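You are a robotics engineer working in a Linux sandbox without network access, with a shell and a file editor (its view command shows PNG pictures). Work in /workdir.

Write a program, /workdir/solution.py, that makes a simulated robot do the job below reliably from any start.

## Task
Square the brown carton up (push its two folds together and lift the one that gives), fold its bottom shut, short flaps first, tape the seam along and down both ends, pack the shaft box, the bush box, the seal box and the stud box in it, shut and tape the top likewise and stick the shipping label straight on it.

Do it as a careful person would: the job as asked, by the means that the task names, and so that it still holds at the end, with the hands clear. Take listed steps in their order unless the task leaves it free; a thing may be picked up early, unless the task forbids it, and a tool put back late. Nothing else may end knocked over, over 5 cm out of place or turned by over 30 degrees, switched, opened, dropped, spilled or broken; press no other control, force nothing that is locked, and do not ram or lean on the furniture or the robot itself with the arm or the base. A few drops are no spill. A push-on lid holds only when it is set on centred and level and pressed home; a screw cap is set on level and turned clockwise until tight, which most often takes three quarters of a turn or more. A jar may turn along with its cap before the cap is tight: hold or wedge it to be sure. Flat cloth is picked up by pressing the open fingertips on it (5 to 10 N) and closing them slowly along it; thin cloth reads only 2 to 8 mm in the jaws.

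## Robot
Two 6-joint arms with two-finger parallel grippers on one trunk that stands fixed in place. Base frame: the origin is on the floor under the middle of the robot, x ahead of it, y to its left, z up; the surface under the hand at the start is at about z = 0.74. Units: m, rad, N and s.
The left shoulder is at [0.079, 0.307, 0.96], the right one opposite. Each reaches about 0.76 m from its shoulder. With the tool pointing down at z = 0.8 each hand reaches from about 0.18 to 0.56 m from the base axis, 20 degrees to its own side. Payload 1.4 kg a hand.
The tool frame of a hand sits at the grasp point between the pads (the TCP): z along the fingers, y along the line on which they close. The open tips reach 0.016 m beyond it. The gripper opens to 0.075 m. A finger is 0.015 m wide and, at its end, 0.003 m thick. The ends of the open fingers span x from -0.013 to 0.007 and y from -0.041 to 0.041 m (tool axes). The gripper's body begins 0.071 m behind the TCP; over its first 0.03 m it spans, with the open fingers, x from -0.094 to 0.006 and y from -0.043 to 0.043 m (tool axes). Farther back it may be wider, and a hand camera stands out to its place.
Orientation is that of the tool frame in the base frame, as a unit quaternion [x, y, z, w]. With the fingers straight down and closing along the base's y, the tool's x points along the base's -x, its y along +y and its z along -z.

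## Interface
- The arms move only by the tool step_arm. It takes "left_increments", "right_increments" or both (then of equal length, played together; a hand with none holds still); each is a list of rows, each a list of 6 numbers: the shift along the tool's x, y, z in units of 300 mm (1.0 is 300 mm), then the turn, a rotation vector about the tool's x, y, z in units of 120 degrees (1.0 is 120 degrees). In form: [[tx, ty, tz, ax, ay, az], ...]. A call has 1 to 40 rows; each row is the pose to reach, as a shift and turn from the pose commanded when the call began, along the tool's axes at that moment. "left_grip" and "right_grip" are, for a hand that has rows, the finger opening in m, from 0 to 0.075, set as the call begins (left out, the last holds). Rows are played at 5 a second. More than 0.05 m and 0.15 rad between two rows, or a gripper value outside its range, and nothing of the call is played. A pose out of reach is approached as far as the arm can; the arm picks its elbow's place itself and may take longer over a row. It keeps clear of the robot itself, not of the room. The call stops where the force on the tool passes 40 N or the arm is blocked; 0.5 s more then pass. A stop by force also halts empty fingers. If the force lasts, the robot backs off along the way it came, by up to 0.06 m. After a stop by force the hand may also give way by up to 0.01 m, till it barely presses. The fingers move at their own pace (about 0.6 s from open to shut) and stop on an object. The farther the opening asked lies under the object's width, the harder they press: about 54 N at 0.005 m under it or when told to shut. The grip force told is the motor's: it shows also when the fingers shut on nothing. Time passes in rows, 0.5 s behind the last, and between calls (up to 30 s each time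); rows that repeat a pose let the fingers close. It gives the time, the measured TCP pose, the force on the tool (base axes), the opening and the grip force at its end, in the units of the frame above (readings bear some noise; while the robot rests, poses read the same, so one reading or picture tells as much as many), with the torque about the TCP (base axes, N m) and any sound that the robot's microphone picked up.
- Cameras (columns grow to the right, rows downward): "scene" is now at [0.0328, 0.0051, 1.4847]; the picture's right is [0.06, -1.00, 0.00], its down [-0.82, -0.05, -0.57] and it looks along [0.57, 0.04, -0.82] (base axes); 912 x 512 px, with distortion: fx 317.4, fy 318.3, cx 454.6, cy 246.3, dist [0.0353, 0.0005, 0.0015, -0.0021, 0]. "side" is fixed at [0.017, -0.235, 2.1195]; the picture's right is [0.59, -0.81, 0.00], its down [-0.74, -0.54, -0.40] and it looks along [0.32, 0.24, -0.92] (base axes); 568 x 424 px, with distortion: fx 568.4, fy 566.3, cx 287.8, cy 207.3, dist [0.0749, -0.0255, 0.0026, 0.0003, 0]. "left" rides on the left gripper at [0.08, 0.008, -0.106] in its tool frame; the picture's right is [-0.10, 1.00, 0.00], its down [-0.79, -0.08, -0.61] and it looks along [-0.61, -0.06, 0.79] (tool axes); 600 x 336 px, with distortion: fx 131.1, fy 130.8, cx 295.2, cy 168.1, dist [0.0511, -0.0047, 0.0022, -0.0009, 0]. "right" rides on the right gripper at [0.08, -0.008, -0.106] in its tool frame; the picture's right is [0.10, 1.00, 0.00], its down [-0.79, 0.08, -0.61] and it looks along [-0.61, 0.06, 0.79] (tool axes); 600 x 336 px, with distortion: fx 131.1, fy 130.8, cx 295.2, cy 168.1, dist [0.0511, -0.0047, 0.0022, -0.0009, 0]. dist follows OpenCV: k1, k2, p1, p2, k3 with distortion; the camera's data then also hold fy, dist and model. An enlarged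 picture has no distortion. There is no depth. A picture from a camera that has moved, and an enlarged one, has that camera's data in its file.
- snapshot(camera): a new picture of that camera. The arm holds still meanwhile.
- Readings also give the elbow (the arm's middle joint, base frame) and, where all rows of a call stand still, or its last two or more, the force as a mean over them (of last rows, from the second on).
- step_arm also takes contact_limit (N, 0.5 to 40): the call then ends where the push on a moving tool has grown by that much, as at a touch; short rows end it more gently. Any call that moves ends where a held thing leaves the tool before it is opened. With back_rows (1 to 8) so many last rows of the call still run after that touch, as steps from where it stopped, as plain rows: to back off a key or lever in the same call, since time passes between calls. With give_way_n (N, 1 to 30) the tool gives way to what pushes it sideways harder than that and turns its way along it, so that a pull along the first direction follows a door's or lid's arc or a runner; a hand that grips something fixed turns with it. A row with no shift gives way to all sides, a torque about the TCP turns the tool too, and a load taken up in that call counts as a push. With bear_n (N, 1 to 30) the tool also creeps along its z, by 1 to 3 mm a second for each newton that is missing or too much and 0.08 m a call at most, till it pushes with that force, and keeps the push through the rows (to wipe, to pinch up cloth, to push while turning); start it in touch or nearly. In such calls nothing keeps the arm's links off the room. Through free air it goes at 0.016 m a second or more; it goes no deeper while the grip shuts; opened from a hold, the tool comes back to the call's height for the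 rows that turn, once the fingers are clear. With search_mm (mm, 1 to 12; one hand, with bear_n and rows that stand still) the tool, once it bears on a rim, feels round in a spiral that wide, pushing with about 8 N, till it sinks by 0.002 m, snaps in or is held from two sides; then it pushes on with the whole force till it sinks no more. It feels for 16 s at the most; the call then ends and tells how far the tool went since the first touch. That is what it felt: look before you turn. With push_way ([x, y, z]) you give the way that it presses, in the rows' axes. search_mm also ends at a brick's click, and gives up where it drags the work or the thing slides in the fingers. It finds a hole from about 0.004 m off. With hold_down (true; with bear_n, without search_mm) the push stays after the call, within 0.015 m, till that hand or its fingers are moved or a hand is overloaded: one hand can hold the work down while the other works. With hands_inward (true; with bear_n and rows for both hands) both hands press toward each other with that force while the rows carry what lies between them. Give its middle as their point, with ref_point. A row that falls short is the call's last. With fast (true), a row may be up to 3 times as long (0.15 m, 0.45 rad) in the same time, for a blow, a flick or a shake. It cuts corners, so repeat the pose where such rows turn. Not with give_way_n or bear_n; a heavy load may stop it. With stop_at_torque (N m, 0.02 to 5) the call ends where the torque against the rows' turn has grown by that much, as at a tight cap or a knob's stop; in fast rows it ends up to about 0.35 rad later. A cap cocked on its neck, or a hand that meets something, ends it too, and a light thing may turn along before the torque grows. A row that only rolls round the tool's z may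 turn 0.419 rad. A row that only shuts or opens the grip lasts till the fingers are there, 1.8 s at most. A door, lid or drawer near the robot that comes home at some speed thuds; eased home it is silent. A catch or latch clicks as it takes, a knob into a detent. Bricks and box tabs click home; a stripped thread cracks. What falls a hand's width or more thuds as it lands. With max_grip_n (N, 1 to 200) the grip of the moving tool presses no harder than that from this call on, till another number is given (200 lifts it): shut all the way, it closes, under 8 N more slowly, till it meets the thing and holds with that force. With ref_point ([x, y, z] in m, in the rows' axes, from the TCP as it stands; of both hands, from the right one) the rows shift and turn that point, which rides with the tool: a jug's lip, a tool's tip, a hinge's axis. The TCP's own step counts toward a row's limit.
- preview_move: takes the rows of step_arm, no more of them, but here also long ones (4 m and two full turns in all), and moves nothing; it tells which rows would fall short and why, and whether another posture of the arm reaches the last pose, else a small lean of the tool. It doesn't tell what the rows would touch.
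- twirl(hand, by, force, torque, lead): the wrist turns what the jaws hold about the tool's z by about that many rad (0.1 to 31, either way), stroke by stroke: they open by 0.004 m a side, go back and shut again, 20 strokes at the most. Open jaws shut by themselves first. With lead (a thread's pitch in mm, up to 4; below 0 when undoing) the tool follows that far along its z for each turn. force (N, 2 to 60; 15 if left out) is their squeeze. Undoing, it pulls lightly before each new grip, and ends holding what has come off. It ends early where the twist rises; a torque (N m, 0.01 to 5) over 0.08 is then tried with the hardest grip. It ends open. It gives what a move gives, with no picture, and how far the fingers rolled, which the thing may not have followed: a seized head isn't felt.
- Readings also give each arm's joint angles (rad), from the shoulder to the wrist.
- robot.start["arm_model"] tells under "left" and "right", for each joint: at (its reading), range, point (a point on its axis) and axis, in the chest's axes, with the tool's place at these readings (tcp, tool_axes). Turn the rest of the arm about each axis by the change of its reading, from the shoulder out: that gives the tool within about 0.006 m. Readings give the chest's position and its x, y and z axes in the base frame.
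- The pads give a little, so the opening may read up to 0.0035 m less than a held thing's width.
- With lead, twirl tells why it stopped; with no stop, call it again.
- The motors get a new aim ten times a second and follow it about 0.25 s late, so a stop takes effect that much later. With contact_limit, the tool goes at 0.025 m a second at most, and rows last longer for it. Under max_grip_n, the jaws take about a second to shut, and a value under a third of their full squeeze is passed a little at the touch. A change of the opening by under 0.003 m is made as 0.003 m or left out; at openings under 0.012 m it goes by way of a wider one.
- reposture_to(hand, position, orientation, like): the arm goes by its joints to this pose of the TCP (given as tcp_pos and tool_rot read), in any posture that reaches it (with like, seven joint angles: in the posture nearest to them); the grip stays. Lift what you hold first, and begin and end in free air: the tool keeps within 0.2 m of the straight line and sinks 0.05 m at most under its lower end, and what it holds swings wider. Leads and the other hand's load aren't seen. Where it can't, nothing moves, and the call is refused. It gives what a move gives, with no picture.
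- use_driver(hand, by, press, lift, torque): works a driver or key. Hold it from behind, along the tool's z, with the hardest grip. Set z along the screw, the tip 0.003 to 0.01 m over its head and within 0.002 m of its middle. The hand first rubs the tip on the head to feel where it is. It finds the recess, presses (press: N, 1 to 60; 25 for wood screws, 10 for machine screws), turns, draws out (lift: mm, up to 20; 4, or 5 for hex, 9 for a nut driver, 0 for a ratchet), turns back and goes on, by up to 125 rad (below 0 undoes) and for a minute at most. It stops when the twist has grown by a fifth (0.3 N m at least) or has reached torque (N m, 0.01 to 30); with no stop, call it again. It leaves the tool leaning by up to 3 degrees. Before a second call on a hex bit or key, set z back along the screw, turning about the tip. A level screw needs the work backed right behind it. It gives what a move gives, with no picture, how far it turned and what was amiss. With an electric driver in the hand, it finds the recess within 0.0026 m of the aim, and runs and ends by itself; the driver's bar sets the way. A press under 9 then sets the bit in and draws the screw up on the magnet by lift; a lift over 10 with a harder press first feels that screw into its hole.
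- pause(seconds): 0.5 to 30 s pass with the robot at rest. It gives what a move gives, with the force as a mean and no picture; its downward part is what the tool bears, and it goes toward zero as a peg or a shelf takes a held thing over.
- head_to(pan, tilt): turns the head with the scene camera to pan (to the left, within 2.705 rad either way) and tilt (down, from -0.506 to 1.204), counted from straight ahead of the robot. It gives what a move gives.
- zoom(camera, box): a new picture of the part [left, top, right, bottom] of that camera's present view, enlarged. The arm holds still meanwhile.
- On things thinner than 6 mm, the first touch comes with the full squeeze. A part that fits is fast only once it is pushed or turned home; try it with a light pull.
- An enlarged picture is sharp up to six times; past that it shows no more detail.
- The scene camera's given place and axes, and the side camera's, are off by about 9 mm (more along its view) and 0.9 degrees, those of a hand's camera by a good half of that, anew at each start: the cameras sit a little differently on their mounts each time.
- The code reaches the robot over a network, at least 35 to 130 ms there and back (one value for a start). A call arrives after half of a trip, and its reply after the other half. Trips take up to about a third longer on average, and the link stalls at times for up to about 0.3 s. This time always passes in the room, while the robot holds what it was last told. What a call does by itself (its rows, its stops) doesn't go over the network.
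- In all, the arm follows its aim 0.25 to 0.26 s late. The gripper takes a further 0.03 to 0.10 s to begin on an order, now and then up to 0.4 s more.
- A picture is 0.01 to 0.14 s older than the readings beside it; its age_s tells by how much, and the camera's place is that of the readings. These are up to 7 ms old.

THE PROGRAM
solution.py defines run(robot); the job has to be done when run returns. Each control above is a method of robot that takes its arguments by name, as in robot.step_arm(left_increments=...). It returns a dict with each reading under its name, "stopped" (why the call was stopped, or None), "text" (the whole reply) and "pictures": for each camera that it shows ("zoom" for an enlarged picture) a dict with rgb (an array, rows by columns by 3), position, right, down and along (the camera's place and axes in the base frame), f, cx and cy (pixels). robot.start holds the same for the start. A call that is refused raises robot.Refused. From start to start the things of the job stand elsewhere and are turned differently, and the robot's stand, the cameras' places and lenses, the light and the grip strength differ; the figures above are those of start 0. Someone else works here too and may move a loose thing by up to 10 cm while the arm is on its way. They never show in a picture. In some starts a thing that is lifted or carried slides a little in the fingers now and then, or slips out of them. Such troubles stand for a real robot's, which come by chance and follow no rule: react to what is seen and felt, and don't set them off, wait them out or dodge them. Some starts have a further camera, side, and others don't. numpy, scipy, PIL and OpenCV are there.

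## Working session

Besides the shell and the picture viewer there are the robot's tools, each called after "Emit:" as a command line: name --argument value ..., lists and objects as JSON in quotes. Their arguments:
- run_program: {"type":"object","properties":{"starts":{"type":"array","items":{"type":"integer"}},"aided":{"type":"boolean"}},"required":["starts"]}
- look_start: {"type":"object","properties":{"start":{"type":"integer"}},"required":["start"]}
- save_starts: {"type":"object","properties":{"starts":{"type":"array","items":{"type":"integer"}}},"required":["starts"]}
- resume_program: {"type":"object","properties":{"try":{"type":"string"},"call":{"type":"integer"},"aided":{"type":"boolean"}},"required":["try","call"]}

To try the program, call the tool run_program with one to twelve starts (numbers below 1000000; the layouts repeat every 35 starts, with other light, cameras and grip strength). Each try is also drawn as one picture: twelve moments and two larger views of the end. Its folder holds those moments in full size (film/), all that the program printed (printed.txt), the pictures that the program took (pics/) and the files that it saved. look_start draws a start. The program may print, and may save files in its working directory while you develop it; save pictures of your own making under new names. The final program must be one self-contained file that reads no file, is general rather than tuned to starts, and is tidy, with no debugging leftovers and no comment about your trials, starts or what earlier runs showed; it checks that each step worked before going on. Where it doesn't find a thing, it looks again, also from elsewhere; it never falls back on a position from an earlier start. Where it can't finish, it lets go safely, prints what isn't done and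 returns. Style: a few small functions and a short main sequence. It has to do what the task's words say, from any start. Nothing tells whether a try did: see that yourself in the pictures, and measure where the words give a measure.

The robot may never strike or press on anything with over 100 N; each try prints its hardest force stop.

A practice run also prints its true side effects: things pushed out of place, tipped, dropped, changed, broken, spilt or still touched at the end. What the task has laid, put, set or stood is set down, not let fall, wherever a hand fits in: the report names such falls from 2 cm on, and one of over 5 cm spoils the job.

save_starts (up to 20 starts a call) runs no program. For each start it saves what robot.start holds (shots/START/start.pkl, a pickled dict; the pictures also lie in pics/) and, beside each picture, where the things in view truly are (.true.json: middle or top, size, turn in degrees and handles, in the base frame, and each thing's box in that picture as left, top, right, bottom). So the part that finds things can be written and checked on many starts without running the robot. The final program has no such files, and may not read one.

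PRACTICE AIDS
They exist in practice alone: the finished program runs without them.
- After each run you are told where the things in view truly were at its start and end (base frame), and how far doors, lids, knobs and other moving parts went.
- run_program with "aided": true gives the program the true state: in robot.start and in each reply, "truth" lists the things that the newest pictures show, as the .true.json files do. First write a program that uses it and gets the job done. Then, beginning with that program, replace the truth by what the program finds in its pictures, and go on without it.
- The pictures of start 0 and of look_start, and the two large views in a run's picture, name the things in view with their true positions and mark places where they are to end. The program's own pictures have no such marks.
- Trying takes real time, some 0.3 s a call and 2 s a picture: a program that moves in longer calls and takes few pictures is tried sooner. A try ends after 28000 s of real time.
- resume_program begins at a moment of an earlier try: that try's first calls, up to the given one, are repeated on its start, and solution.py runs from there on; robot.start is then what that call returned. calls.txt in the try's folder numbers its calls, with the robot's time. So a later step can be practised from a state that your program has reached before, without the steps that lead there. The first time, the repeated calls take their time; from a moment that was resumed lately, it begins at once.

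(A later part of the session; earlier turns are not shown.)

```bash
cd /workdir && sed -n 1,420p src/e_job.py
```

```text
# ---------------------------------------------------------------- picking and placing

def pick(rig, hand, name, grasp, width, force):
    """Takes a thing by this grasp (a pose in its frame) and lifts it a little; False if the jaws missed it."""
    place, gun = rig.places[name], name == 'gun'
    T, above = place @ grasp, (0.07 if gun else 0.055) * Z
    behind = moved(T, -0.022 * gun * place[:3, 0])
    rig.travel(hand, moved(behind, above), min(0.075, width + 0.03))
    if has_moved(rig, hand, name):
        return False
    rig.track({hand: [moved(behind, above - 0.015 * Z), behind] + [T] * gun}, cap=3)
    rig.grip(hand, 0, force)
    rig.shift(**{hand: above - 0.017 * Z})
    if abs(rig.opening(hand) - width) > 0.007:
        rig.move({hand: T})
        rig.grip(hand, 0.075)
        rig.shift(**{hand: above})
        return False
    rig.holds[hand], rig.grasps[hand], rig.load[hand] = name, grasp, balls_of(name, np.linalg.inv(grasp))
    del rig.blocks[name]
    return True


def persist(rig, action):
    """Does something with a thing in the hand, and begins anew if the thing slips out."""
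    for _ in range(4):
        try:
            return action()
        except Slipped as slip:
            print(slip)
            rig.withdraw()
            find(rig, slip.name)
    raise Trouble('a thing kept slipping from the fingers')


def release(rig, hand, place, spread=0.03):
    name = rig.holds.pop(hand)
    rig.grip(hand, min(0.075, rig.opening(hand) + spread))
    rig.load[hand] = NOTHING
    note(rig, name, place)


def set_down(rig, hand, place):
    T, up = place @ rig.grasps[hand], 0.075 if rig.holds[hand] == 'gun' else 0.065
    rig.travel(hand, moved(T, 0.04 * Z), step=0.03)
    rig.track({hand: moved(T, 0.015 * Z)}, tries=2)
    rig.move({hand: [moved(rig.told[hand], -0.015 * Z), moved(T, -0.002 * Z)]}, 0.008)
    release(rig, hand, place)
    rig.shift(**{hand: up * Z})


def on_table(rig, points):
    """How far the outermost of these points lies inside the table's edges."""
    return -clearance(np.c_[points[:, :2], np.full((len(points), 2), [-1, 0])][:, None], [rig.table]).max()


def spots(xs, ys, yaws, z=TABLE):
    return [flat(x, y, yaw, z) for x in xs for y in ys for yaw in yaws]


def drag(rig, start, goal, points, feet, weight, friction):
    """Slides the carton, which rests on these feet, with a fingertip of each hand on its top, at the first of its points that serves."""
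    path = [between(start, goal, s) for s in np.linspace(0, 1, 9)]
    touches, others = {}, [None] * 3
    for hand in HANDS:
        def balls(poses):
            return arm_balls(hand, np.array([joints(hand, T) for T in poses[::4]]), hand_balls(0))

        def room(poses):
            apart = min(clearance(mine[None], [], theirs)[0] for mine, theirs in zip(balls(poses), others))
            return min(0.012, apart - 0.01, rig.rate(hand, [moved(T, up * Z) for T in poses[::4] for up in (0.01, 0.04)], ('carton',)))

        touches[hand] = best([[tip(put(T, point), aim(-azimuth * SIGN[hand], lean)) for T in path]
                              for point in points[hand] for lean in (25, 10, 37) for azimuth in (45, 20, 70, 0)], room, -0.005)
        others = balls(touches[hand])
    for hand, poses in touches.items():
        rig.travel(hand, moved(poses[0], 0.04 * Z), 0)
    rig.track({hand: moved(poses[0], 0.012 * Z) for hand, poses in touches.items()}, cap=3)
    rig.move({hand: poses[0] for hand, poses in touches.items()}, 0.01)
    down = 4 + weight / 2
    legs = {hand: np.diff([tip_of(T) for T in poses], axis=0) for hand, poses in touches.items()}
    work = friction * (2 * down + weight) * np.linalg.norm(np.diff([put(T, feet) for T in path], axis=0), axis=2).mean(1)
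    shares = work / (sum((leg ** 2).sum(1) for leg in legs.values()) + 1e-12)
    rig.move({hand: [pushing(hand, poses[0], -down * Z)]
              + [pushing(hand, T, share * leg - down * Z) for T, share, leg in zip(poses[1:], shares, legs[hand])]
              for hand, poses in touches.items()}, 0.01)
    rig.shift(left=0.05 * Z, right=0.05 * Z)


# ---------------------------------------------------------------- the gun

TAPING_GRASP = pose(HANDLE, aim(180))


def plain_grasp(lean):
    return pose(HANDLE, aim(0, lean))


def gun_room(rig, place, grasps):
    """Room to spare for the gun at this place, and for the hand at these grasps."""
    balls = balls_of('gun', moved(place, 0.012 * Z))
    room = clearance(balls[None], rig.obstacles(('gun', 'table')))[0]
    return min(room, on_table(rig, balls[6:]), *(rig.rate('right', moved(place @ G, up * Z), ('gun',), 0.05) + 0.3 * (up - 0.01) for G in grasps for up in (0.01, 0.05)))


def take_gun(rig, grasp):
    for _ in range(4):
        if 'right' in rig.holds:
            return
        find(rig, 'gun')
        if not pick(rig, 'right', 'gun', grasp, 0.022, 200):
            rig.retire('right')
    if 'right' not in rig.holds:
        raise Trouble('the tape gun could not be taken')


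def move_gun(rig, grasp, place):
    def carry():
        take_gun(rig, grasp)
        set_down(rig, 'right', place)

    persist(rig, carry)


def turning_place(rig, C, height, lean):
    """The room at the place on the carton where the gun can lie so that the hand can take it either way round, and that place."""
    def room(T):
        poses = [moved(T @ G, up * Z) for G in (plain_grasp(lean), TAPING_GRASP) for up in (0.02, 0.055)]
        spare = 0.1 * margin('right', poses)
        return spare - 0.05 if spare < 0 else min(clearance(balls_of('gun', T)[None], rig.obstacles(('gun', 'carton', 'table')))[0], rig.rate('right', poses, ('gun', 'carton'), 0.05))

    xs, ys = (np.arange(-0.06, 0.07, 0.03), np.arange(-0.24, 0.04, 0.03)) if height < 0.05 else ((-0.03, 0), (-0.06, -0.03, 0, 0.03))
    places = [pose(put(C, [x, y, height]), turn(Z, yaw)) @ pose([-0.03, 0, 0]) for x in xs for y in ys for yaw in range(-100, -20, 10)]
    return max(((room(T), T) for T in places), key=lambda pair: pair[0])


def park_gun(rig):
    """Lays the gun, held for taping, as far to the right as there is room."""
    places = spots(np.arange(0.25, 0.6, 0.03), np.arange(-0.63, -0.1, 0.03), range(75, 300, 15))
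    places = sorted((T for T in places if margin('right', T @ TAPING_GRASP) > 0.12), key=lambda T: balls_of('gun', T)[:, 1].max())
    place = next((T for T in places if gun_room(rig, T, [TAPING_GRASP]) > 0.012), None)
    if place is None:
        raise Trouble('there is no room for the tape gun')
    move_gun(rig, TAPING_GRASP, place)


def home_lean(rig, ignore=()):
    return best((15, 25, 8, 0), lambda lean: min(0.015, rig.rate('right', [moved(rig.places['gun home'] @ plain_grasp(lean), up * Z) for up in (0, 0.065)], ('gun', 'table') + ignore)))


def ready_gun(rig):
    """Turns the gun round, since the wrist can tape with it only when it holds it back to front."""
    lean = home_lean(rig)
    move_gun(rig, plain_grasp(lean), turning_place(rig, rig.places['carton'], 0.012, lean)[1])
    park_gun(rig)


def return_gun(rig):
    """Turns the gun round again on the finished carton and lays it where it was found."""
    lean = home_lean(rig)
    move_gun(rig, TAPING_GRASP, turning_place(rig, find_carton(rig, 'top shut'), CREASE['top'] + 0.003, lean)[1])
    move_gun(rig, plain_grasp(lean), rig.places['gun home'])
    rig.retire()
    if not near(find(rig, 'gun'), rig.places['gun home'], 0.03, 20):
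        move_gun(rig, plain_grasp(lean), rig.places['gun home'])


# ---------------------------------------------------------------- squaring and turning

def at_fold(C, hand, point, lean=45):
    return C @ tip(point, turn(X, -lean * SIGN[hand]) @ aim(0))


def fold_at(angle):
    """The right fold of the carton as it is opened."""
    return np.array([0, -0.12, 0.004]) + 0.168 * turn(X, -angle) @ -Y


def clamp(C, hand, centre, pitch, out=0.0):
    """Fingertips against an end wall."""
    R = turn(Y, pitch) @ axes(turn(X, -78 * SIGN[hand]) @ -Z, Z)
    return C @ tip(centre + (0.12 + out) * SIGN[hand] * Y - 0.005 * R[:, 0], R)


# For each quarter turn: the tilts (0 is bottom up), how far the bottom reaches, the grip point and the jaws' opening.
TURNS = {1: ((-90, 0), DEPTH + FLAP, np.array([0, 0, 0.02]), 0.05),
         2: ((0, -90), DEPTH + 0.004, np.array([0.02, 0, 0]), 0.05),
         3: ((-90, -180), DEPTH + 0.004, np.array([0.02, 0, 0.01]), 0.035)}


def quarter_turn(number, start, goal):
    """Frames, grip points and angles by which the carton is turned."""
    tilts, bottom, grip, _ = TURNS[number]

    def height(tilt):
        up = np.cos(np.radians(tilt))
        return max(-up * bottom, up * (DEPTH + FLAP)) + 0.089 * abs(np.sin(np.radians(tilt)))

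    shares = np.r_[0, np.linspace(0, 1, 10), 1]
    lifts = np.r_[0, np.full(10, 0.03), 0]
    turned = shares * (tilts[1] - tilts[0])
    return [(between(start, goal, s), (height(tilts[0] + a) + lift) * Z + turn(Y, a) @ grip, a + 90 * (number > 1))
            for s, a, lift in zip(shares, turned, lifts)]


def turn_plan(rig, number, start, goal, ignore=()):
    """The room that a quarter turn leaves, and each hand's best roll for it."""
    stages, rolls, spare = quarter_turn(number, start, goal), {}, 1

    def rate(hand, roll):
        poses = [clamp(C, hand, p, a + roll) for C, p, a in stages[4:9:2]]
        poses += [clamp(C, hand, p, a + roll, out) for C, p, a in (stages[0], stages[-1]) for out in (0, 0.02)]
        return rig.rate(hand, poses, ('carton',) + ignore, TURNS[number][3])

    for hand in HANDS[::-1]:
        room, rolls[hand] = max((rate(hand, roll), roll) for roll in (-90, -75, -60, -45))
        spare = min(spare, room)
        if ignore and spare < -0.01:
            break
    return spare, rolls


def stations():
    """Places where the carton faces the robot, so that both hands reach it alike."""
    return [flat(x, y, np.degrees(np.arctan2(y, x - 0.06)) + skew)
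            for x in (0.39, 0.42, 0.45, 0.48) for y in np.arange(0, 0.21, 0.03) for skew in (-6, -3, 0, 3)]


def outline(C, low, high):
    return put(C, [[x, y, 0] for x in (low[0], high[0]) for y in (low[1], high[1])])


def standing_room(rig, C, half):
    """Room round the carton that reaches so far across, and how safely it stands on the table."""
    rim = np.vstack([rod([x, -0.125, 0.03], [x, 0.125, 0.03], 0, 4) for x in (-half, half)])
    return min(clearance(np.c_[put(C, rim[:, :3]), rim[:, 3]][None], rig.obstacles(('carton', 'table', *BOXES)))[0],
               on_table(rig, outline(C, [-0.04, -0.12], [0.04, 0.12])) - 0.015)


def rate_station(rig, C):
    room = min(standing_room(rig, C, 0.137), 0.01 + 0.1 * swing_poses(C, C, 'bottom')[0])
    return room if room < 0 else min(room, *(turn_plan(rig, n, C, C, tuple(BOXES))[0] for n in TURNS))


def rate_bench(rig, C):
    """How well the open carton stands for folding its short flaps and for packing."""
    return min(standing_room(rig, C, 0.1), 0.1 * swing_poses(C, C, 'bottom')[0], 0.1 * margin('left', inside(C, 'stud box', -0.036, 0.012, 0.02, 0)),
               rig.rate('left', long_flap(C, 'top', 'left', -1, 0, 0.025, 0.03), ('carton', *BOXES)),
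               *(short_flap_skew(rig, C, end, hand)[0] for hand in HANDS for end in CREASE))


def rate_squaring(rig, C, station):
    boxes = tuple(BOXES)
    poses = {'left': [at_fold(C, 'left', [0, 0.14, 0.02]), at_fold(C, 'left', [0, 0.12, 0.03], 62)],
             'right': [nudge(C, 0.01, 0, 0.03), cradle(C, 10, 0.06), cradle(C, 90), cradle(C, 135)]}
    rim = np.vstack([rod([x, -0.29, 0.02], [x, 0.12, 0.02], 0, 9) for x in (-0.137, 0, 0.137)])
    room = clearance(np.c_[put(C, rim[:, :3]), rim[:, 3]][None], rig.obstacles(boxes + ('carton', 'table')))[0]
    spare = min(room, on_table(rig, outline(C, [-0.05, -0.29], [0.05, 0.14])) - 0.01,
                *(rig.rate(hand, poses[hand], boxes + ('carton', 'table')) for hand in HANDS))
    return spare if spare < -0.003 else min(spare, turn_plan(rig, 1, C, station, boxes)[0])


def flat_room(C):
    return block(C, [-0.145, -0.3, 0], [0.145, 0.135, 0.2])


def choose_places(rig):
    """Where the carton is turned, where its flaps are folded, where it is taped and where it is squared."""
    now = rig.places['carton']
    station = best(stations(), lambda C: min(rate_station(rig, C), 0.01) - 0.02 * gap(C, flat(0.44, 0, 0))[0], -0.005)
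    bench = best([station] + spots((0.39, 0.42, 0.45), (0, 0.04, 0.08), (0, 8)), lambda C: min(rate_bench(rig, C), 0.01) - 0.01 * gap(C, station)[0], 0)
    options = spots(np.arange(0.38, 0.49, 0.02), np.arange(0, 0.22, 0.03), range(-1, 24, 6))
    awkward = [name for name in BOXES if not box_grasps(rig, name, rig.places[name])]
    squaring = best(options, lambda C: min(rate_squaring(rig, C, station), 0.01) - 0.01 * gap(C, now)[0]
                    - 0.002 * sum(stands_clear(name, rig.places[name], ([flat_room(C)], None)) < 0 for name in awkward), -0.007)
    rig.places.update(station=station, bench=bench, squaring=squaring, **{end + ' taping': taping_place(rig, end, bench) for end in CREASE})


LEFT_FOLD, RUN_UP, JAWS = 0.121 * Y, 0.016 * Y, 0.028


def squeeze(C, right, fold, force, left_lean=38, lift=1):
    """Commands under which the right hand, at this pose, pushes its fold toward the left fingertip."""
    way = C[:3, :3] @ unit(LEFT_FOLD - fold) * force
    return {'left': pushing('left', at_fold(C, 'left', LEFT_FOLD, left_lean), -way * [0.85, 0.85, 0] - (2 + 0.25 * force) * Z),
            'right': pushing('right', right, way + lift * Z)}


def span(rig):
    return np.linalg.norm(tip_of(rig.at('left')) - tip_of(rig.at('right')))


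def nudge(C, jaws, angle, out=0.0):
    """The right hand with its upper fingertip in the middle of the fold; at angle 0 the lower one is on the table."""
    reach = (jaws / 2 + 0.003) * np.sqrt(0.5)
    return at_fold(C, 'right', fold_at(angle) + [0, -0.002 - reach - out, reach - 0.006])


def meet_folds(rig, C, jaws):
    """Stands the left fingertip on the table as a stop and pushes the carton up to it; C is where it then lies."""
    poses = {'left': at_fold(C, 'left', LEFT_FOLD, 38), 'right': nudge(C, jaws, 0, 0.03)}
    for hand, T in poses.items():
        rig.travel(hand, moved(T, 0.035 * Z), jaws * (hand == 'right'))
    rig.track({hand: moved(T, 0.012 * Z) for hand, T in poses.items()}, cap=3)
    rig.move({hand: [T, pushing(hand, T, -(7 if hand == 'left' else 3) * Z)] for hand, T in poses.items()}, 0.008)
    hover = (rig.at('right')[2, 3] - poses['right'][2, 3] + 0.002) * Z
    rig.track({'right': [moved(nudge(C, jaws, 0, out), hover) for out in (0.03, 0.015)]}, cap=2, step=0.008)
    log('hover', hover[2], rig.at('right')[2, 3] - poses['right'][2, 3] - hover[2], tip_of(rig.at('left'))[2])
    return rig.move(squeeze(C, moved(nudge(C, jaws, 0), hover), fold_at(0), 10, lift=0), 0.006)


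def press_folds(rig, C, jaws, stages):
    steps = [squeeze(C, nudge(C, jaws, angle), fold_at(angle), force) for angle, force in stages]
    rig.move({hand: [step[hand] for step in steps] for hand in HANDS}, 0.008)


def crack_open(rig, C, jaws):
    """Pushes the folds together and lifts the right one, which gives; False if the carton stayed flat."""
    if not meet_folds(rig, C, jaws):
        return False
    before = span(rig)
    for stages in (((2, 24), (2, 24), (5, 24), (5, 24), (9, 22)), ((16, 16), (22, 12), (27, 10))):
        press_folds(rig, C, jaws, stages)
        log('crack', true_shear(rig), round(1000 * (span(rig) - before), 1))
        if span(rig) < before - 0.025:
            return False
    for stages in (((33, 8.5), (40, 7.5)), ((50, 7), (60, 6.5))):
        if span(rig) > before - 0.005:
            press_folds(rig, C, jaws, ((20, 4), (5, 2)))
            return False
        press_folds(rig, C, jaws, stages)
        log('crack', true_shear(rig), round(1000 * (span(rig) - before), 1))
    return True


def cradle(C, angle, out=0.0):
    """The right jaws, open by JAWS, astride the right fold."""
    below = max(angle, 45)
    lower = JAWS * np.sqrt(0.5) / np.sin(np.radians(below)) * turn(X, -below) @ Y
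    return at_fold(C, 'right', fold_at(angle) + lower + JAWS / 2 * turn(X, -45) @ Z - out * Y)


def lift_fold(rig, C, angles):
    """Lifts the fold in the right jaws through these angles; False if the carton does not follow."""
    steps = [squeeze(C, cradle(C, a), fold_at(a), np.interp(a, [10, 22, 30, 45, 60, 90], [18, 14, 11.5, 8.5, 6.5, 4.5]),
                     np.interp(a, [10, 30, 75, 105], [38, 45, 45, 62])) for a in angles]
    rig.insist({hand: [step[hand] for step in steps] for hand in HANDS}, 0.009, {'right': JAWS})
    log('lift', angles[-1], true_shear(rig), rig.at('right')[:3, 3] - cradle(C, angles[-1])[:3, 3], tip_of(rig.at('left')) - put(C, LEFT_FOLD), round(span(rig), 3))
    if span(rig) < np.linalg.norm(LEFT_FOLD - fold_at(angles[-1])) + 0.03:
        return True
    rig.insist({'right': [cradle(C, a) for a in np.linspace(angles[-1], 10, 6)]}, 0.012)
    rig.grip('right', 0.07)
    rig.insist({'right': cradle(C, 10, 0.07)}, 0.012)
    return False


def take_fold(rig, C, shear):
    """Stands the left fingertip down as a stop and lifts the fold of a carton that is ajar already."""
    stop, angle = at_fold(C, 'left', LEFT_FOLD, 38), max(13, shear)
    rig.travel('left', moved(stop, 0.035 * Z), 0)
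    rig.move({'left': [stop, pushing('left', stop, -7 * Z)]}, 0.008)
    rig.travel('right', cradle(C, angle, 0.07), 0.07)
    rig.move({'right': [cradle(C, angle, 0.05), cradle(C, angle, RUN_UP[1])]}, 0.012)
    rig.grip('right', JAWS)
    return all(lift_fold(rig, C, (a,)) for a in (14, 22, 30, 45, 60) if a > shear)


def square_up(rig):
    """Opens the carton and bends it past square, so that it springs back to square."""
    for jaws in (0.007, 0.01, 0.004, 0.007, 0.01, None):
        C, shear = find_tube(rig)
        if abs(shear - 90) < 12:
            return
        if jaws is None or shear > 90:
            raise Trouble('the carton could not be squared')
        C = (place_flat(rig) if shear < 15 else C) @ pose(RUN_UP)
        opened = crack_open(rig, C, jaws) if shear < 5.5 else take_fold(rig, C, shear)
        if opened and all(lift_fold(rig, C, angles) for angles in ((75,), (90, 105), (120,), (130,))):
            rig.call('pause', seconds=30)
            rig.insist({'right': [cradle(C, a) for a in (120, 105, 90)] + [backed(cradle(C, 85), 0.04)]}, 0.012)
            rig.insist({'left': at_fold(C, 'left', LEFT_FOLD + [0, 0.03, 0.004], 62)}, 0.012)
            rig.shift(left=C[:3, :3] @ [0, 0.03, 0.06])
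        else:
            rig.shift(left=C[:3, :3] @ [0, 0.02, 0.05], right=C[:3, :3] @ [0, -0.05, 0.03])


def turn_over(rig, number, before, after):
    """Turns the carton by a quarter between both hands and sets it down at the station."""
    start = find_tube(rig)[0] if before == 'lying' else find_carton(rig, before)
    spare, rolls = turn_plan(rig, number, start, rig.places['station'])
    log('turn', number, spare, rolls)
    if spare < -0.035:
        raise Trouble('the carton stands where it cannot be turned')
    plan = quarter_turn(number, start, rig.places['station'])

    def poses(stages, out=0.0, force=0.0):
        return {hand: [pushing(hand, clamp(C, hand, p, a + rolls[hand], out), -force * SIGN[hand] * C[:3, 1]) for C, p, a in stages] for hand in HANDS}

    for hand, (T,) in poses(plan[:1], 0.02).items():
        rig.travel(hand, T, TURNS[number][3])
    rig.move(poses(plan[:1]), 0.012)
    for stages in (plan[:1] + plan[:2], plan[2:7], plan[7:-1], plan[-1:]):
        rig.move(poses(stages, force=6), 0.011)
        log(' turning', turn_report(rig, stages[-1]))
    rig.move(poses(plan[-1:], 0.003), 0.006)
    rig.move(poses(plan[-1:], 0.035))
    note(rig, 'carton', rig.places['station'], after)


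# ---------------------------------------------------------------- the flaps

def on_flap(C, end, way, angle, R, out, aside, up=0.068):
    """The hand, turned by R, with its fingertip on the outside of the flap that folds this way."""
    crease = CREASE[end] * Z - way * [WIDTH, LENGTH, 0] - 0.0035 * abs(way[1]) * Z
    return C @ tip(crease + aside + turn(np.cross(Z, way), angle) @ (up * Z - out * way), R)


def short_flap(C, end, hand, skew, angle, out=0.002):
```

```bash
cd /workdir && sed -n 421,790p src/e_job.py
```

```text
    R = aim(-90 * SIGN[hand] + skew, np.interp(angle, [0, 30, 70, 130], [60, 45, 45, 15]))
    return on_flap(C, end, -SIGN[hand] * Y, angle, R, out, 0.025 * (end == 'top' and hand == 'right') * X)


def short_flap_skew(rig, C, end, hand):
    """The room that a hand has at its short flap, and how far it is best turned for it."""
    return max((min(0.012, rig.rate(hand, [short_flap(C, end, hand, skew, *at) for at in ((0, 0.04), (30, 0.06), (70,), (97,), (125,), (155,))], ('carton', *BOXES)))
                - 1e-5 * abs(skew), skew) for skew in (0, -12, 12, -24, 24))


def long_flap(C, end, hand, side, angle, out=0.003, along=0.0, azimuth=-125, up=0.068):
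    """A fingertip on the outside of the far (side 1) or near (side -1) long flap."""
    aims = ((azimuth, 50, 0), (-90, 25, -22)) if side > 0 else ((0, 65, 0), (0, 35, 0)) if hand == 'right' else ((-50, 55, 0), (-50, 35, 0))
    R = aim(*(np.interp(angle, [0, 90], pair) for pair in zip(*aims)))
    return on_flap(C, end, -side * X, angle, R, out, along * Y, up)


def bend(rig, on, spans, cap=12, force=0, brace=None):
    """Bends flaps through their spans of angles; the fingertips wait for the card, so as not to slide down it.

    brace gives the hand that keeps the carton in place meanwhile, its pose and how hard it bears down."""
    angle, last, stalls = min(a for a, _ in spans.values()), max(b for _, b in spans.values()), 0
    for _ in range(8 + int(last - angle) // 8):
        goals, ways, push = {}, {}, {}
        for hand, span in spans.items():
            a = np.clip(angle, *span)
            goals[hand], ways[hand] = on(hand, a), unit(tip_of(on(hand, a + 1)) - tip_of(on(hand, a - 1)))
            push[hand] = force * min(1, (a - span[0]) / 28) * ways[hand]
        if brace:
            hand, T, down = brace
            goals[hand], ways[hand] = rig.level(hand, T) if down else T, sum(ways.values()) * [-1, -1, 0]
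            push[hand] = sum(push.values()) * [-1, -1, 0] - down * Z
        rig.track(goals, cap, push=push)
        lag = sum((tip_of(T) - tip_of(rig.at(hand))) @ ways[hand] for hand, T in goals.items()) / len(spans) / 0.0012
        log(' bend', round(angle), round(lag))
        stalls = (stalls + 1) * (lag > 19)
        if angle == last and lag < 6 or stalls > 3:
            return
        angle = min(last, angle + np.clip(20 - lag, 0, 14))


def fold_short_flaps(rig, end):
    """Bends both flaps far in and holds them, since card springs back; over the boxes a long flap traps the right one."""
    deepest = {'left': 155, 'right': 155 if end == 'bottom' else 97}

    def on(hand, *at):
        return short_flap(C, end, hand, skews[hand], *at)

    def leave(*hands):
        rig.insist({hand: [on(hand, a) for a in np.linspace(deepest[hand], 45, 8)] + [on(hand, 30, 0.06)] for hand in hands}, 0.025)

    def trap(hand, angle, out=0.003):
        return long_flap(C, end, hand, -1, angle, out, 0.03)

    for tries in range(4):
        C, angles = on_bench(rig, end), rig.flaps
        if min(angles[hand] for hand in HANDS) > 76:
            return
        if tries == 3:
            raise Trouble('the short flaps would not stay in')
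        skews = {hand: short_flap_skew(rig, C, end, hand)[1] for hand in HANDS}
        first = {hand: np.clip(angles[hand] - 10, -5, 70) for hand in HANDS}
        for hand in HANDS:
            rig.travel(hand, on(hand, first[hand], 0.04), 0)
        rig.track({hand: on(hand, first[hand], 0.015) for hand in HANDS}, cap=3)
        ahead = max(HANDS, key=first.get)
        if abs(first['left'] - first['right']) > 25:
            first[ahead] = 97
            bend(rig, on, {ahead: (angles[ahead], 97)})
        bend(rig, on, {hand: (first[hand], deepest[hand]) for hand in HANDS})
        rig.call('pause', seconds=30)
        if end == 'top':
            leave('left')
            rig.travel('left', trap('left', 0, 0.025))
            bend(rig, trap, {'left': (0, 70)}, 8)
            leave('right')
            rig.move({'left': [trap('left', 45), trap('left', 25, 0.04)]})
        else:
            leave(*HANDS)


def swing_poses(start, goal, end):
    """The left jaws round the far flap's edge on the way from start to goal, and the margin that the joints keep."""
    options = [[between(start, goal, s) @ pose([WIDTH, along, CREASE[end] + 0.072 + 0.004 * (lean > 70)], aim(-90, lean)) for s in np.linspace(0, 1, 6)]
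               for along, lean in ((0.06, 50), (0.06, 62), (0.03, 62), (0.03, 68), (0.02, 75))]
    return max(((min(0.15, margin('left', poses + [moved(poses[k], 0.04 * Z) for k in (0, -1)])), poses) for poses in options), key=lambda pair: pair[0])


def swing_to(rig, end, goal):
    """Slides and turns the open carton by its far flap."""
    for _ in range(3):
        C = find_carton(rig, end + ' open')
        if near(C, goal, 0.015, 4.5):
            return C
        poses = swing_poses(C, goal, end)[1]
        rig.travel('left', moved(poses[0], 0.04 * Z), 0.07)
        rig.track({'left': [moved(poses[0], 0.025 * Z), poses[0]]}, cap=3)
        rig.grip('left', 0)
        rig.track({'left': poses[1:] + poses[-1:]}, cap=6, step=0.012)
        rig.grip('left', 0.05)
        rig.shift(left=0.02 * Z)
        rig.track({'left': moved(poses[-1], 0.052 * Z)}, cap=3, tries=2)
        note(rig, 'carton', goal, end + ' open')
    return find_carton(rig, end + ' open')


def on_bench(rig, end):
    C = find_carton(rig, end + ' open')
    return C if rate_bench(rig, C) > 0.003 or rig.flaps['left'] > 76 else swing_to(rig, end, rig.places['bench'])


def bend_long_flaps(rig, C, end, angles):
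    """Bends one long flap down after the other, and the other hand keeps the carton from sliding away."""
    def on(hand, angle, out=0.003, up=0.068):
        return long_flap(C, end, hand, SIGN[hand], angle, out, azimuth=azimuth, up=up)

    azimuth = best((-155, -145, -135, -125, -115), lambda a: min(0.012, rig.rate('left', [long_flap(C, end, 'left', 1, *at, azimuth=a) for at in ((0, 0.035), (35, 0.05), (88,))], ('carton',))) - 1e-5 * a, -0.03)
    for hand in HANDS[::-1]:
        rig.travel(hand, on(hand, angles[hand], 0.035), 0.04 * (hand == 'right'))
    order, brace = HANDS[::-1], None
    if angles['right'] < 25:
        order, brace = HANDS, ('right', on('right', angles['right'], 0, 0.04), 0)
        rig.track({'right': on('right', angles['right'], 0.015, 0.04)}, cap=3)
    for hand in order:
        rig.lead[hand] = np.zeros(6)
        rig.track({hand: on(hand, angles[hand], 0.015)}, cap=3)
        bend(rig, on, {hand: (angles[hand] - 5, 88)}, 7, 4.5, brace)
        brace, rig.lead[hand] = (hand, on(hand, 88), 11), np.zeros(6)
        rig.move({hand: pushing(hand, on(hand, 88), -11 * Z)}, 0.012)
    rig.call('pause', seconds=4)
    rig.move({hand: [on(hand, a) for a in (75, 62, 50)] + [on(hand, 35, 0.05)] for hand in HANDS}, 0.02)


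def fold_long_flaps(rig, end):
    """Turns the carton to where it is taped, and bends its long flaps until they stay half shut."""
    rig.retire('right')
    for tries in range(4):
        C = find_carton(rig, end + ' open')
        if rig.flaps['far'] < 15:
            C = swing_to(rig, end, rig.places[end + ' taping'])
        if min(rig.flaps['far'], rig.flaps['near']) > 40:
            return note(rig, 'carton', C, end + ' ajar')
        if tries < 3:
            bend_long_flaps(rig, C, end, {'left': rig.flaps['far'], 'right': rig.flaps['near']})
    raise Trouble('the long flaps would not stay down')


# ---------------------------------------------------------------- taping

def gun_on(C, end, along, up, tilt):
    """The right hand's pose with the roller's middle at this place on the seam's plane."""
    R = turn(X, tilt) @ np.column_stack([-Z, -Y, -X])
    return C @ pose([0, along, CREASE[end] + 0.0035 + up] - R @ ROLLER, R) @ TAPING_GRASP


def press_on(C, end, across, along, R, up=0.0):
    return C @ tip([across, along, CREASE[end] + 0.0035 + up], R)


# The fingertips grip only while they stand within some 40 degrees of square to the card.
FIRST_HOLD = (0, 0.088, aim(-90, 34))
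STROKE = ((-0.165, -0.06, -3), (-0.162, 0.035, -3), (0, 0.012, -25), (0.12, 0.012, -48), (0.152, 0.018, -48),
          (0.137, -0.065, -48), (0.15, -0.06, -20))


def side_hold(rig, C, end):
    """The room that the left hand has while the gun goes down the left end, and how it best holds the carton then."""
    def room(hold):
        left = arm_balls('left', joints('left', press_on(C, end, *hold)), hand_balls(0))
        return min(0.015, clearance(left, [], arm)[0] - 0.028, clearance(left, [], gun)[0]) - 0.07 * hold[1]

    q = np.array([joints('right', gun_on(C, end, *at)) for at in STROKE[2:]])
    arm, gun = (arm_balls('right', q, balls).reshape(-1, 4) for balls in (hand_balls(0.022), balls_of('gun', np.linalg.inv(TAPING_GRASP))))
    holds = [(0.06, along, aim(*angles)) for along in (0, 0.04, 0.08)
             for angles in ((-90, 25, -22), (-90, 15, -28), (-110, 28, -18), (-135, 33, -8), (-160, 34, 0))]
    holds = [hold for hold in holds if rig.rate('left', [press_on(C, end, *hold, up) for up in (0, 0.05)], ('carton', *BOXES)) > 0.01]
    return max(((room(hold), hold) for hold in holds), key=lambda pair: pair[0], default=(-1, None))


def taping_place(rig, end, station):
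    def score(C):
        ignore = ('carton', 'table', 'gun') + tuple(BOXES)
        hold = press_on(C, end, *FIRST_HOLD)
        spare = min(0.025, standing_room(rig, C, 0.1),
                    rig.rate('right', [gun_on(C, end, *at) for at in STROKE], ignore, 0.022, balls_of('gun', np.linalg.inv(TAPING_GRASP))),
                    0.2 * swing_poses(C, C, end)[0], rig.rate('left', [pushing('left', hold, -14 * Z), moved(hold, 0.085 * Z)], ignore, 0.055),
                    *(rig.rate(hand, [long_flap(C, end, hand, SIGN[hand], *at) for at in ((0, 0.035), (35, 0.05), (88,))], ignore) for hand in HANDS))
        return spare if spare < 0 else min(spare, side_hold(rig, C, end)[0]) + 0.1 * spare + 0.002 * (1 - gap(C, station)[1])

    return best(spots(np.arange(0.36, 0.52, 0.03), np.arange(-0.09, 0.07, 0.03), (45, 53, 60, 67)), score, -0.005)


def hold_down(rig, C, end, hold, stages, push):
    """Presses on the top with both left fingers, through stages of height and opening."""
    rig.travel('left', press_on(C, end, *hold, stages[0][0]), stages[0][1])
    for up, opening in stages[1:]:
        rig.track({'left': press_on(C, end, *hold, up)}, cap=12, grip={'left': opening})
    rig.move({'left': pushing('left', press_on(C, end, *hold, 0.003), C[:3, :3] @ push)}, 0.01)
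    log('hold', tip_of(rig.at('left'))[2] - C[2, 3] - CREASE[end] - 0.0035, rig.force('left'), flaps(truth(rig)))


class Stroke:
    """The roller's run over the carton; what it touches and what the camera sees tell how far off the readings are."""

    def __init__(self, rig, C, end):
        self.rig, self.C, self.end = rig, C, end
        self.error, self.doubt = np.zeros(3), 0.015 ** 2 * np.eye(3)
        self.sag, self.pull = np.zeros(6), np.zeros(3)

    def seam(self):
        return moved(self.C, (CREASE[self.end] + 0.0035) * Z)

    def place(self):
        """Where the roller's middle is, across, along and above the seam."""
        return put(np.linalg.inv(self.seam()), put(self.rig.at('right') @ np.linalg.inv(TAPING_GRASP), ROLLER) + self.error)

    def learn(self, ways, point):
        """Takes in that the roller's middle lies level with the point in each of these ways."""
        ways = np.atleast_2d(ways)
        self.doubt += 0.004 ** 2 * np.eye(3)
        gain = self.doubt @ ways.T @ np.linalg.inv(ways @ self.doubt @ ways.T + 0.002 ** 2 * np.eye(len(ways)))
        self.error += gain @ ways @ (point - put(self.seam(), self.place()))
        self.doubt -= gain @ ways @ self.doubt

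    def sight(self):
        found = find_roller(self.rig, put(self.seam(), self.place()))
        if found is not None:
            self.learn(*found)

    def roll(self, along, up, tilt, push=(0, 0), tries=1, step=0.01):
        """Runs the roller to this place, pushing along and up with these forces and pulling as the tape asks."""
        free, R = np.r_[0, push] == 0, self.C[:3, :3]
        T = moved(gun_on(self.C, self.end, along, up, tilt), -self.error)
        gun, q = T @ np.linalg.inv(TAPING_GRASP), joints('right', T)
        J = R.T @ jacobian('right', q, put(gun, ROLLER))
        for _ in range(tries):
            self.pull *= free
            lead = J.T @ (self.pull + np.r_[0, push]) / STIFFNESS + lead_for('right', T, 4.5 * Z, put(gun, [0.03, 0, 0.029]))
            self.rig.insist({'right': tool('right', q + lead + self.sag)}, step)
            miss = free * ([0, along, up] - self.place())
            self.pull = np.clip(self.pull + 0.7 * np.linalg.solve(J / STIFFNESS @ J.T, miss), -9, 9)
            log('roll', (along, up, tilt), push, roller_report(self.rig, self.C, self.end), 'est', (self.place() * 1000).round(), 'pull', self.pull.round(1), self.rig.heard[-12:])
            if np.linalg.norm(miss) < 0.004:
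                break
        return T

    def settle(self, *at):
        """Goes to a place in free air and learns how far the arm sags there."""
        T = self.roll(*at, step=0.02)
        self.sag += 0.8 * (joints('right', T) - joints('right', self.rig.at('right')))
        self.pull = np.zeros(3)

    def touch(self, along, up, tilt, push):
        """Bears on the carton and learns where its face is."""
        self.roll(along, up, tilt, push)
        k = 1 if push[0] else 2
        if abs(self.place()[k] - (along, up)[k - 1]) > 0.028:
            raise Trouble('the roller missed the carton')
        self.doubt += 0.008 ** 2 * np.outer(self.C[:3, k], self.C[:3, k])
        self.learn(self.C[:3, k], put(self.seam(), [0, along, up]))
        self.roll(along, self.place()[2] if k == 1 else up, tilt, push)


WALL = LENGTH + 0.0145   # where the roller's middle is as it bears on an end wall


def bring_gun(rig, end):
    """Holds the long flaps down with the left hand and brings the gun over the carton's right end."""
    take_gun(rig, TAPING_GRASP)
    C = find_carton(rig, end + ' ajar')
    hold_down(rig, C, end, FIRST_HOLD, ((0.085, 0.075), (0.048, 0.075), (0.036, 0.062), (0.025, 0.053), (0.014, 0.048), (0.005, 0.042)), [0, -3, -14])
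    C = find_held_carton(rig, end)
    rig.travel('right', gun_on(C, end, -0.15, 0.05, -3), step=0.035)
    return Stroke(rig, C, end)


def tape_right_end(stroke):
    stroke.settle(-0.16, 0.03, -3)
    stroke.sight()
    stroke.roll(-0.163, -0.064, -3, tries=2, step=0.02)
    stroke.touch(-WALL, -0.064, -3, (7, 0))
    for up in (-0.04, -0.016):
        stroke.roll(-WALL, up, -3, (7, 0))
    stroke.roll(-WALL, 0.028, -3, tries=3)
    stroke.sight()
    stroke.roll(-0.109, 0.028, -3, tries=4)


def tape_seam(rig, stroke):
    stroke.touch(-0.109, 0.0125, -3, (0, -7))
    stroke.sight()
    for along, tilt in ((-0.08, -6), (-0.05, -10), (-0.02, -15)):
        stroke.roll(along, 0.0125, tilt, (0, -7))
    rig.shift(left=0.05 * Z)
    hold_down(rig, stroke.C, stroke.end, side_hold(rig, stroke.C, stroke.end)[1], ((0.04, 0), (0.01, 0)), [0, 2, -13])
    stroke.C = find_held_carton(rig, stroke.end)
    for along, tilt in ((0.02, -28), (0.05, -40), (0.08, -48)):
        stroke.sight()
        stroke.roll(along, 0.0125, tilt, (0, -7))
    stroke.touch(0.09, 0.0125, -48, (0, -7))
    stroke.sight()
    stroke.roll(0.113, 0.0125, -48, (0, -7), tries=2)


def tape_left_end(rig, stroke):
    """Rolls down the left end and tips the gun until its blade is heard to cut."""
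    stroke.roll(0.152, 0.018, -48, tries=3)
    stroke.roll(0.15, -0.013, -48, tries=3)
    stroke.touch(WALL, -0.013, -48, (-7, 0))
    rig.heard = ''
    stroke.roll(WALL, -0.04, -48, (-7, 0), tries=2)
    for tilt, force in ((-20, 5), (-14, 8), (-8, 9)):
        stroke.roll(WALL, -0.064, -48, (-7, 0), tries=2)
        stroke.roll(WALL, -0.064, tilt, (-force, 0))
        if 'snap' in rig.heard:
            return
    log('NOT CUT')


def lay_tape(rig, end):
    """Lays one strip up the right end, along the seam and down the left end, and cuts it."""
    stroke, rig.heard = persist(rig, lambda: bring_gun(rig, end)), ''
    tape_right_end(stroke)
    tape_seam(rig, stroke)
    log('seam', rig.heard.count('rip'), rig.heard.count('snap'))
    tape_left_end(rig, stroke)
    stroke.pull = np.zeros(3)
    stroke.roll(0.15, -0.06, -25, step=0.015)
    rig.shift(left=0.05 * Z)
    rig.retire('left')
    stroke.roll(0.165, -0.055, -25, step=0.015)
    stroke.roll(0.17, 0.04, -35, step=0.02)
    log('taped', rig.heard.count('rip'), rig.heard.count('snap'), flaps(truth(rig)))


def tape(rig, end):
    """Tapes the seam, a second time if no tape is seen to have stayed on it."""
    for _ in range(2):
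        lay_tape(rig, end)
        park_gun(rig)
        if taped_share(rig, find_carton(rig, end + ' shut'), end) > 0.6:
            return
    raise Trouble('the tape did not stay on the seam')


def slide_shut(rig, end, goal, serves):
    """Slides the taped carton toward the goal until its place serves."""
    for tries in range(5):
        C = find_carton(rig, end + ' shut')
        if serves(C, tries):
            return
        feet = outline(pose(), [-WIDTH, -LENGTH], [WIDTH, LENGTH])
        points = {hand: [[x, y * SIGN[hand], CREASE[end] + 0.003] for x, y in ((0, 0.1), (-0.06, 0.095), (-0.06, 0.06), (-0.06, 0.03))] for hand in HANDS}
        drag(rig, C, goal, points, feet, 6 if end == 'top' else 1.5, 0.5 + 0.1 * tries)
    raise Trouble('the carton could not be slid into place')


def upend(rig):
    """Brings the carton, taped at the bottom, back to the station and stands it upright."""
    goal = rig.places['station']
    slide_shut(rig, 'bottom', goal, lambda C, tries: turn_plan(rig, 2, C, goal)[0] > 0.002 - 0.004 * tries ** 2 or near(C, goal, 0.012, 4))
    turn_over(rig, 2, 'bottom shut', 'tipped')
    turn_over(rig, 3, 'tipped', 'top open')


# ---------------------------------------------------------------- the boxes

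def box_grasp(name, azimuth, lean, along=0.0):
    return pose([along, 0, max(0.021, BOXES[name][2] - 0.016)], aim(azimuth, lean))
```

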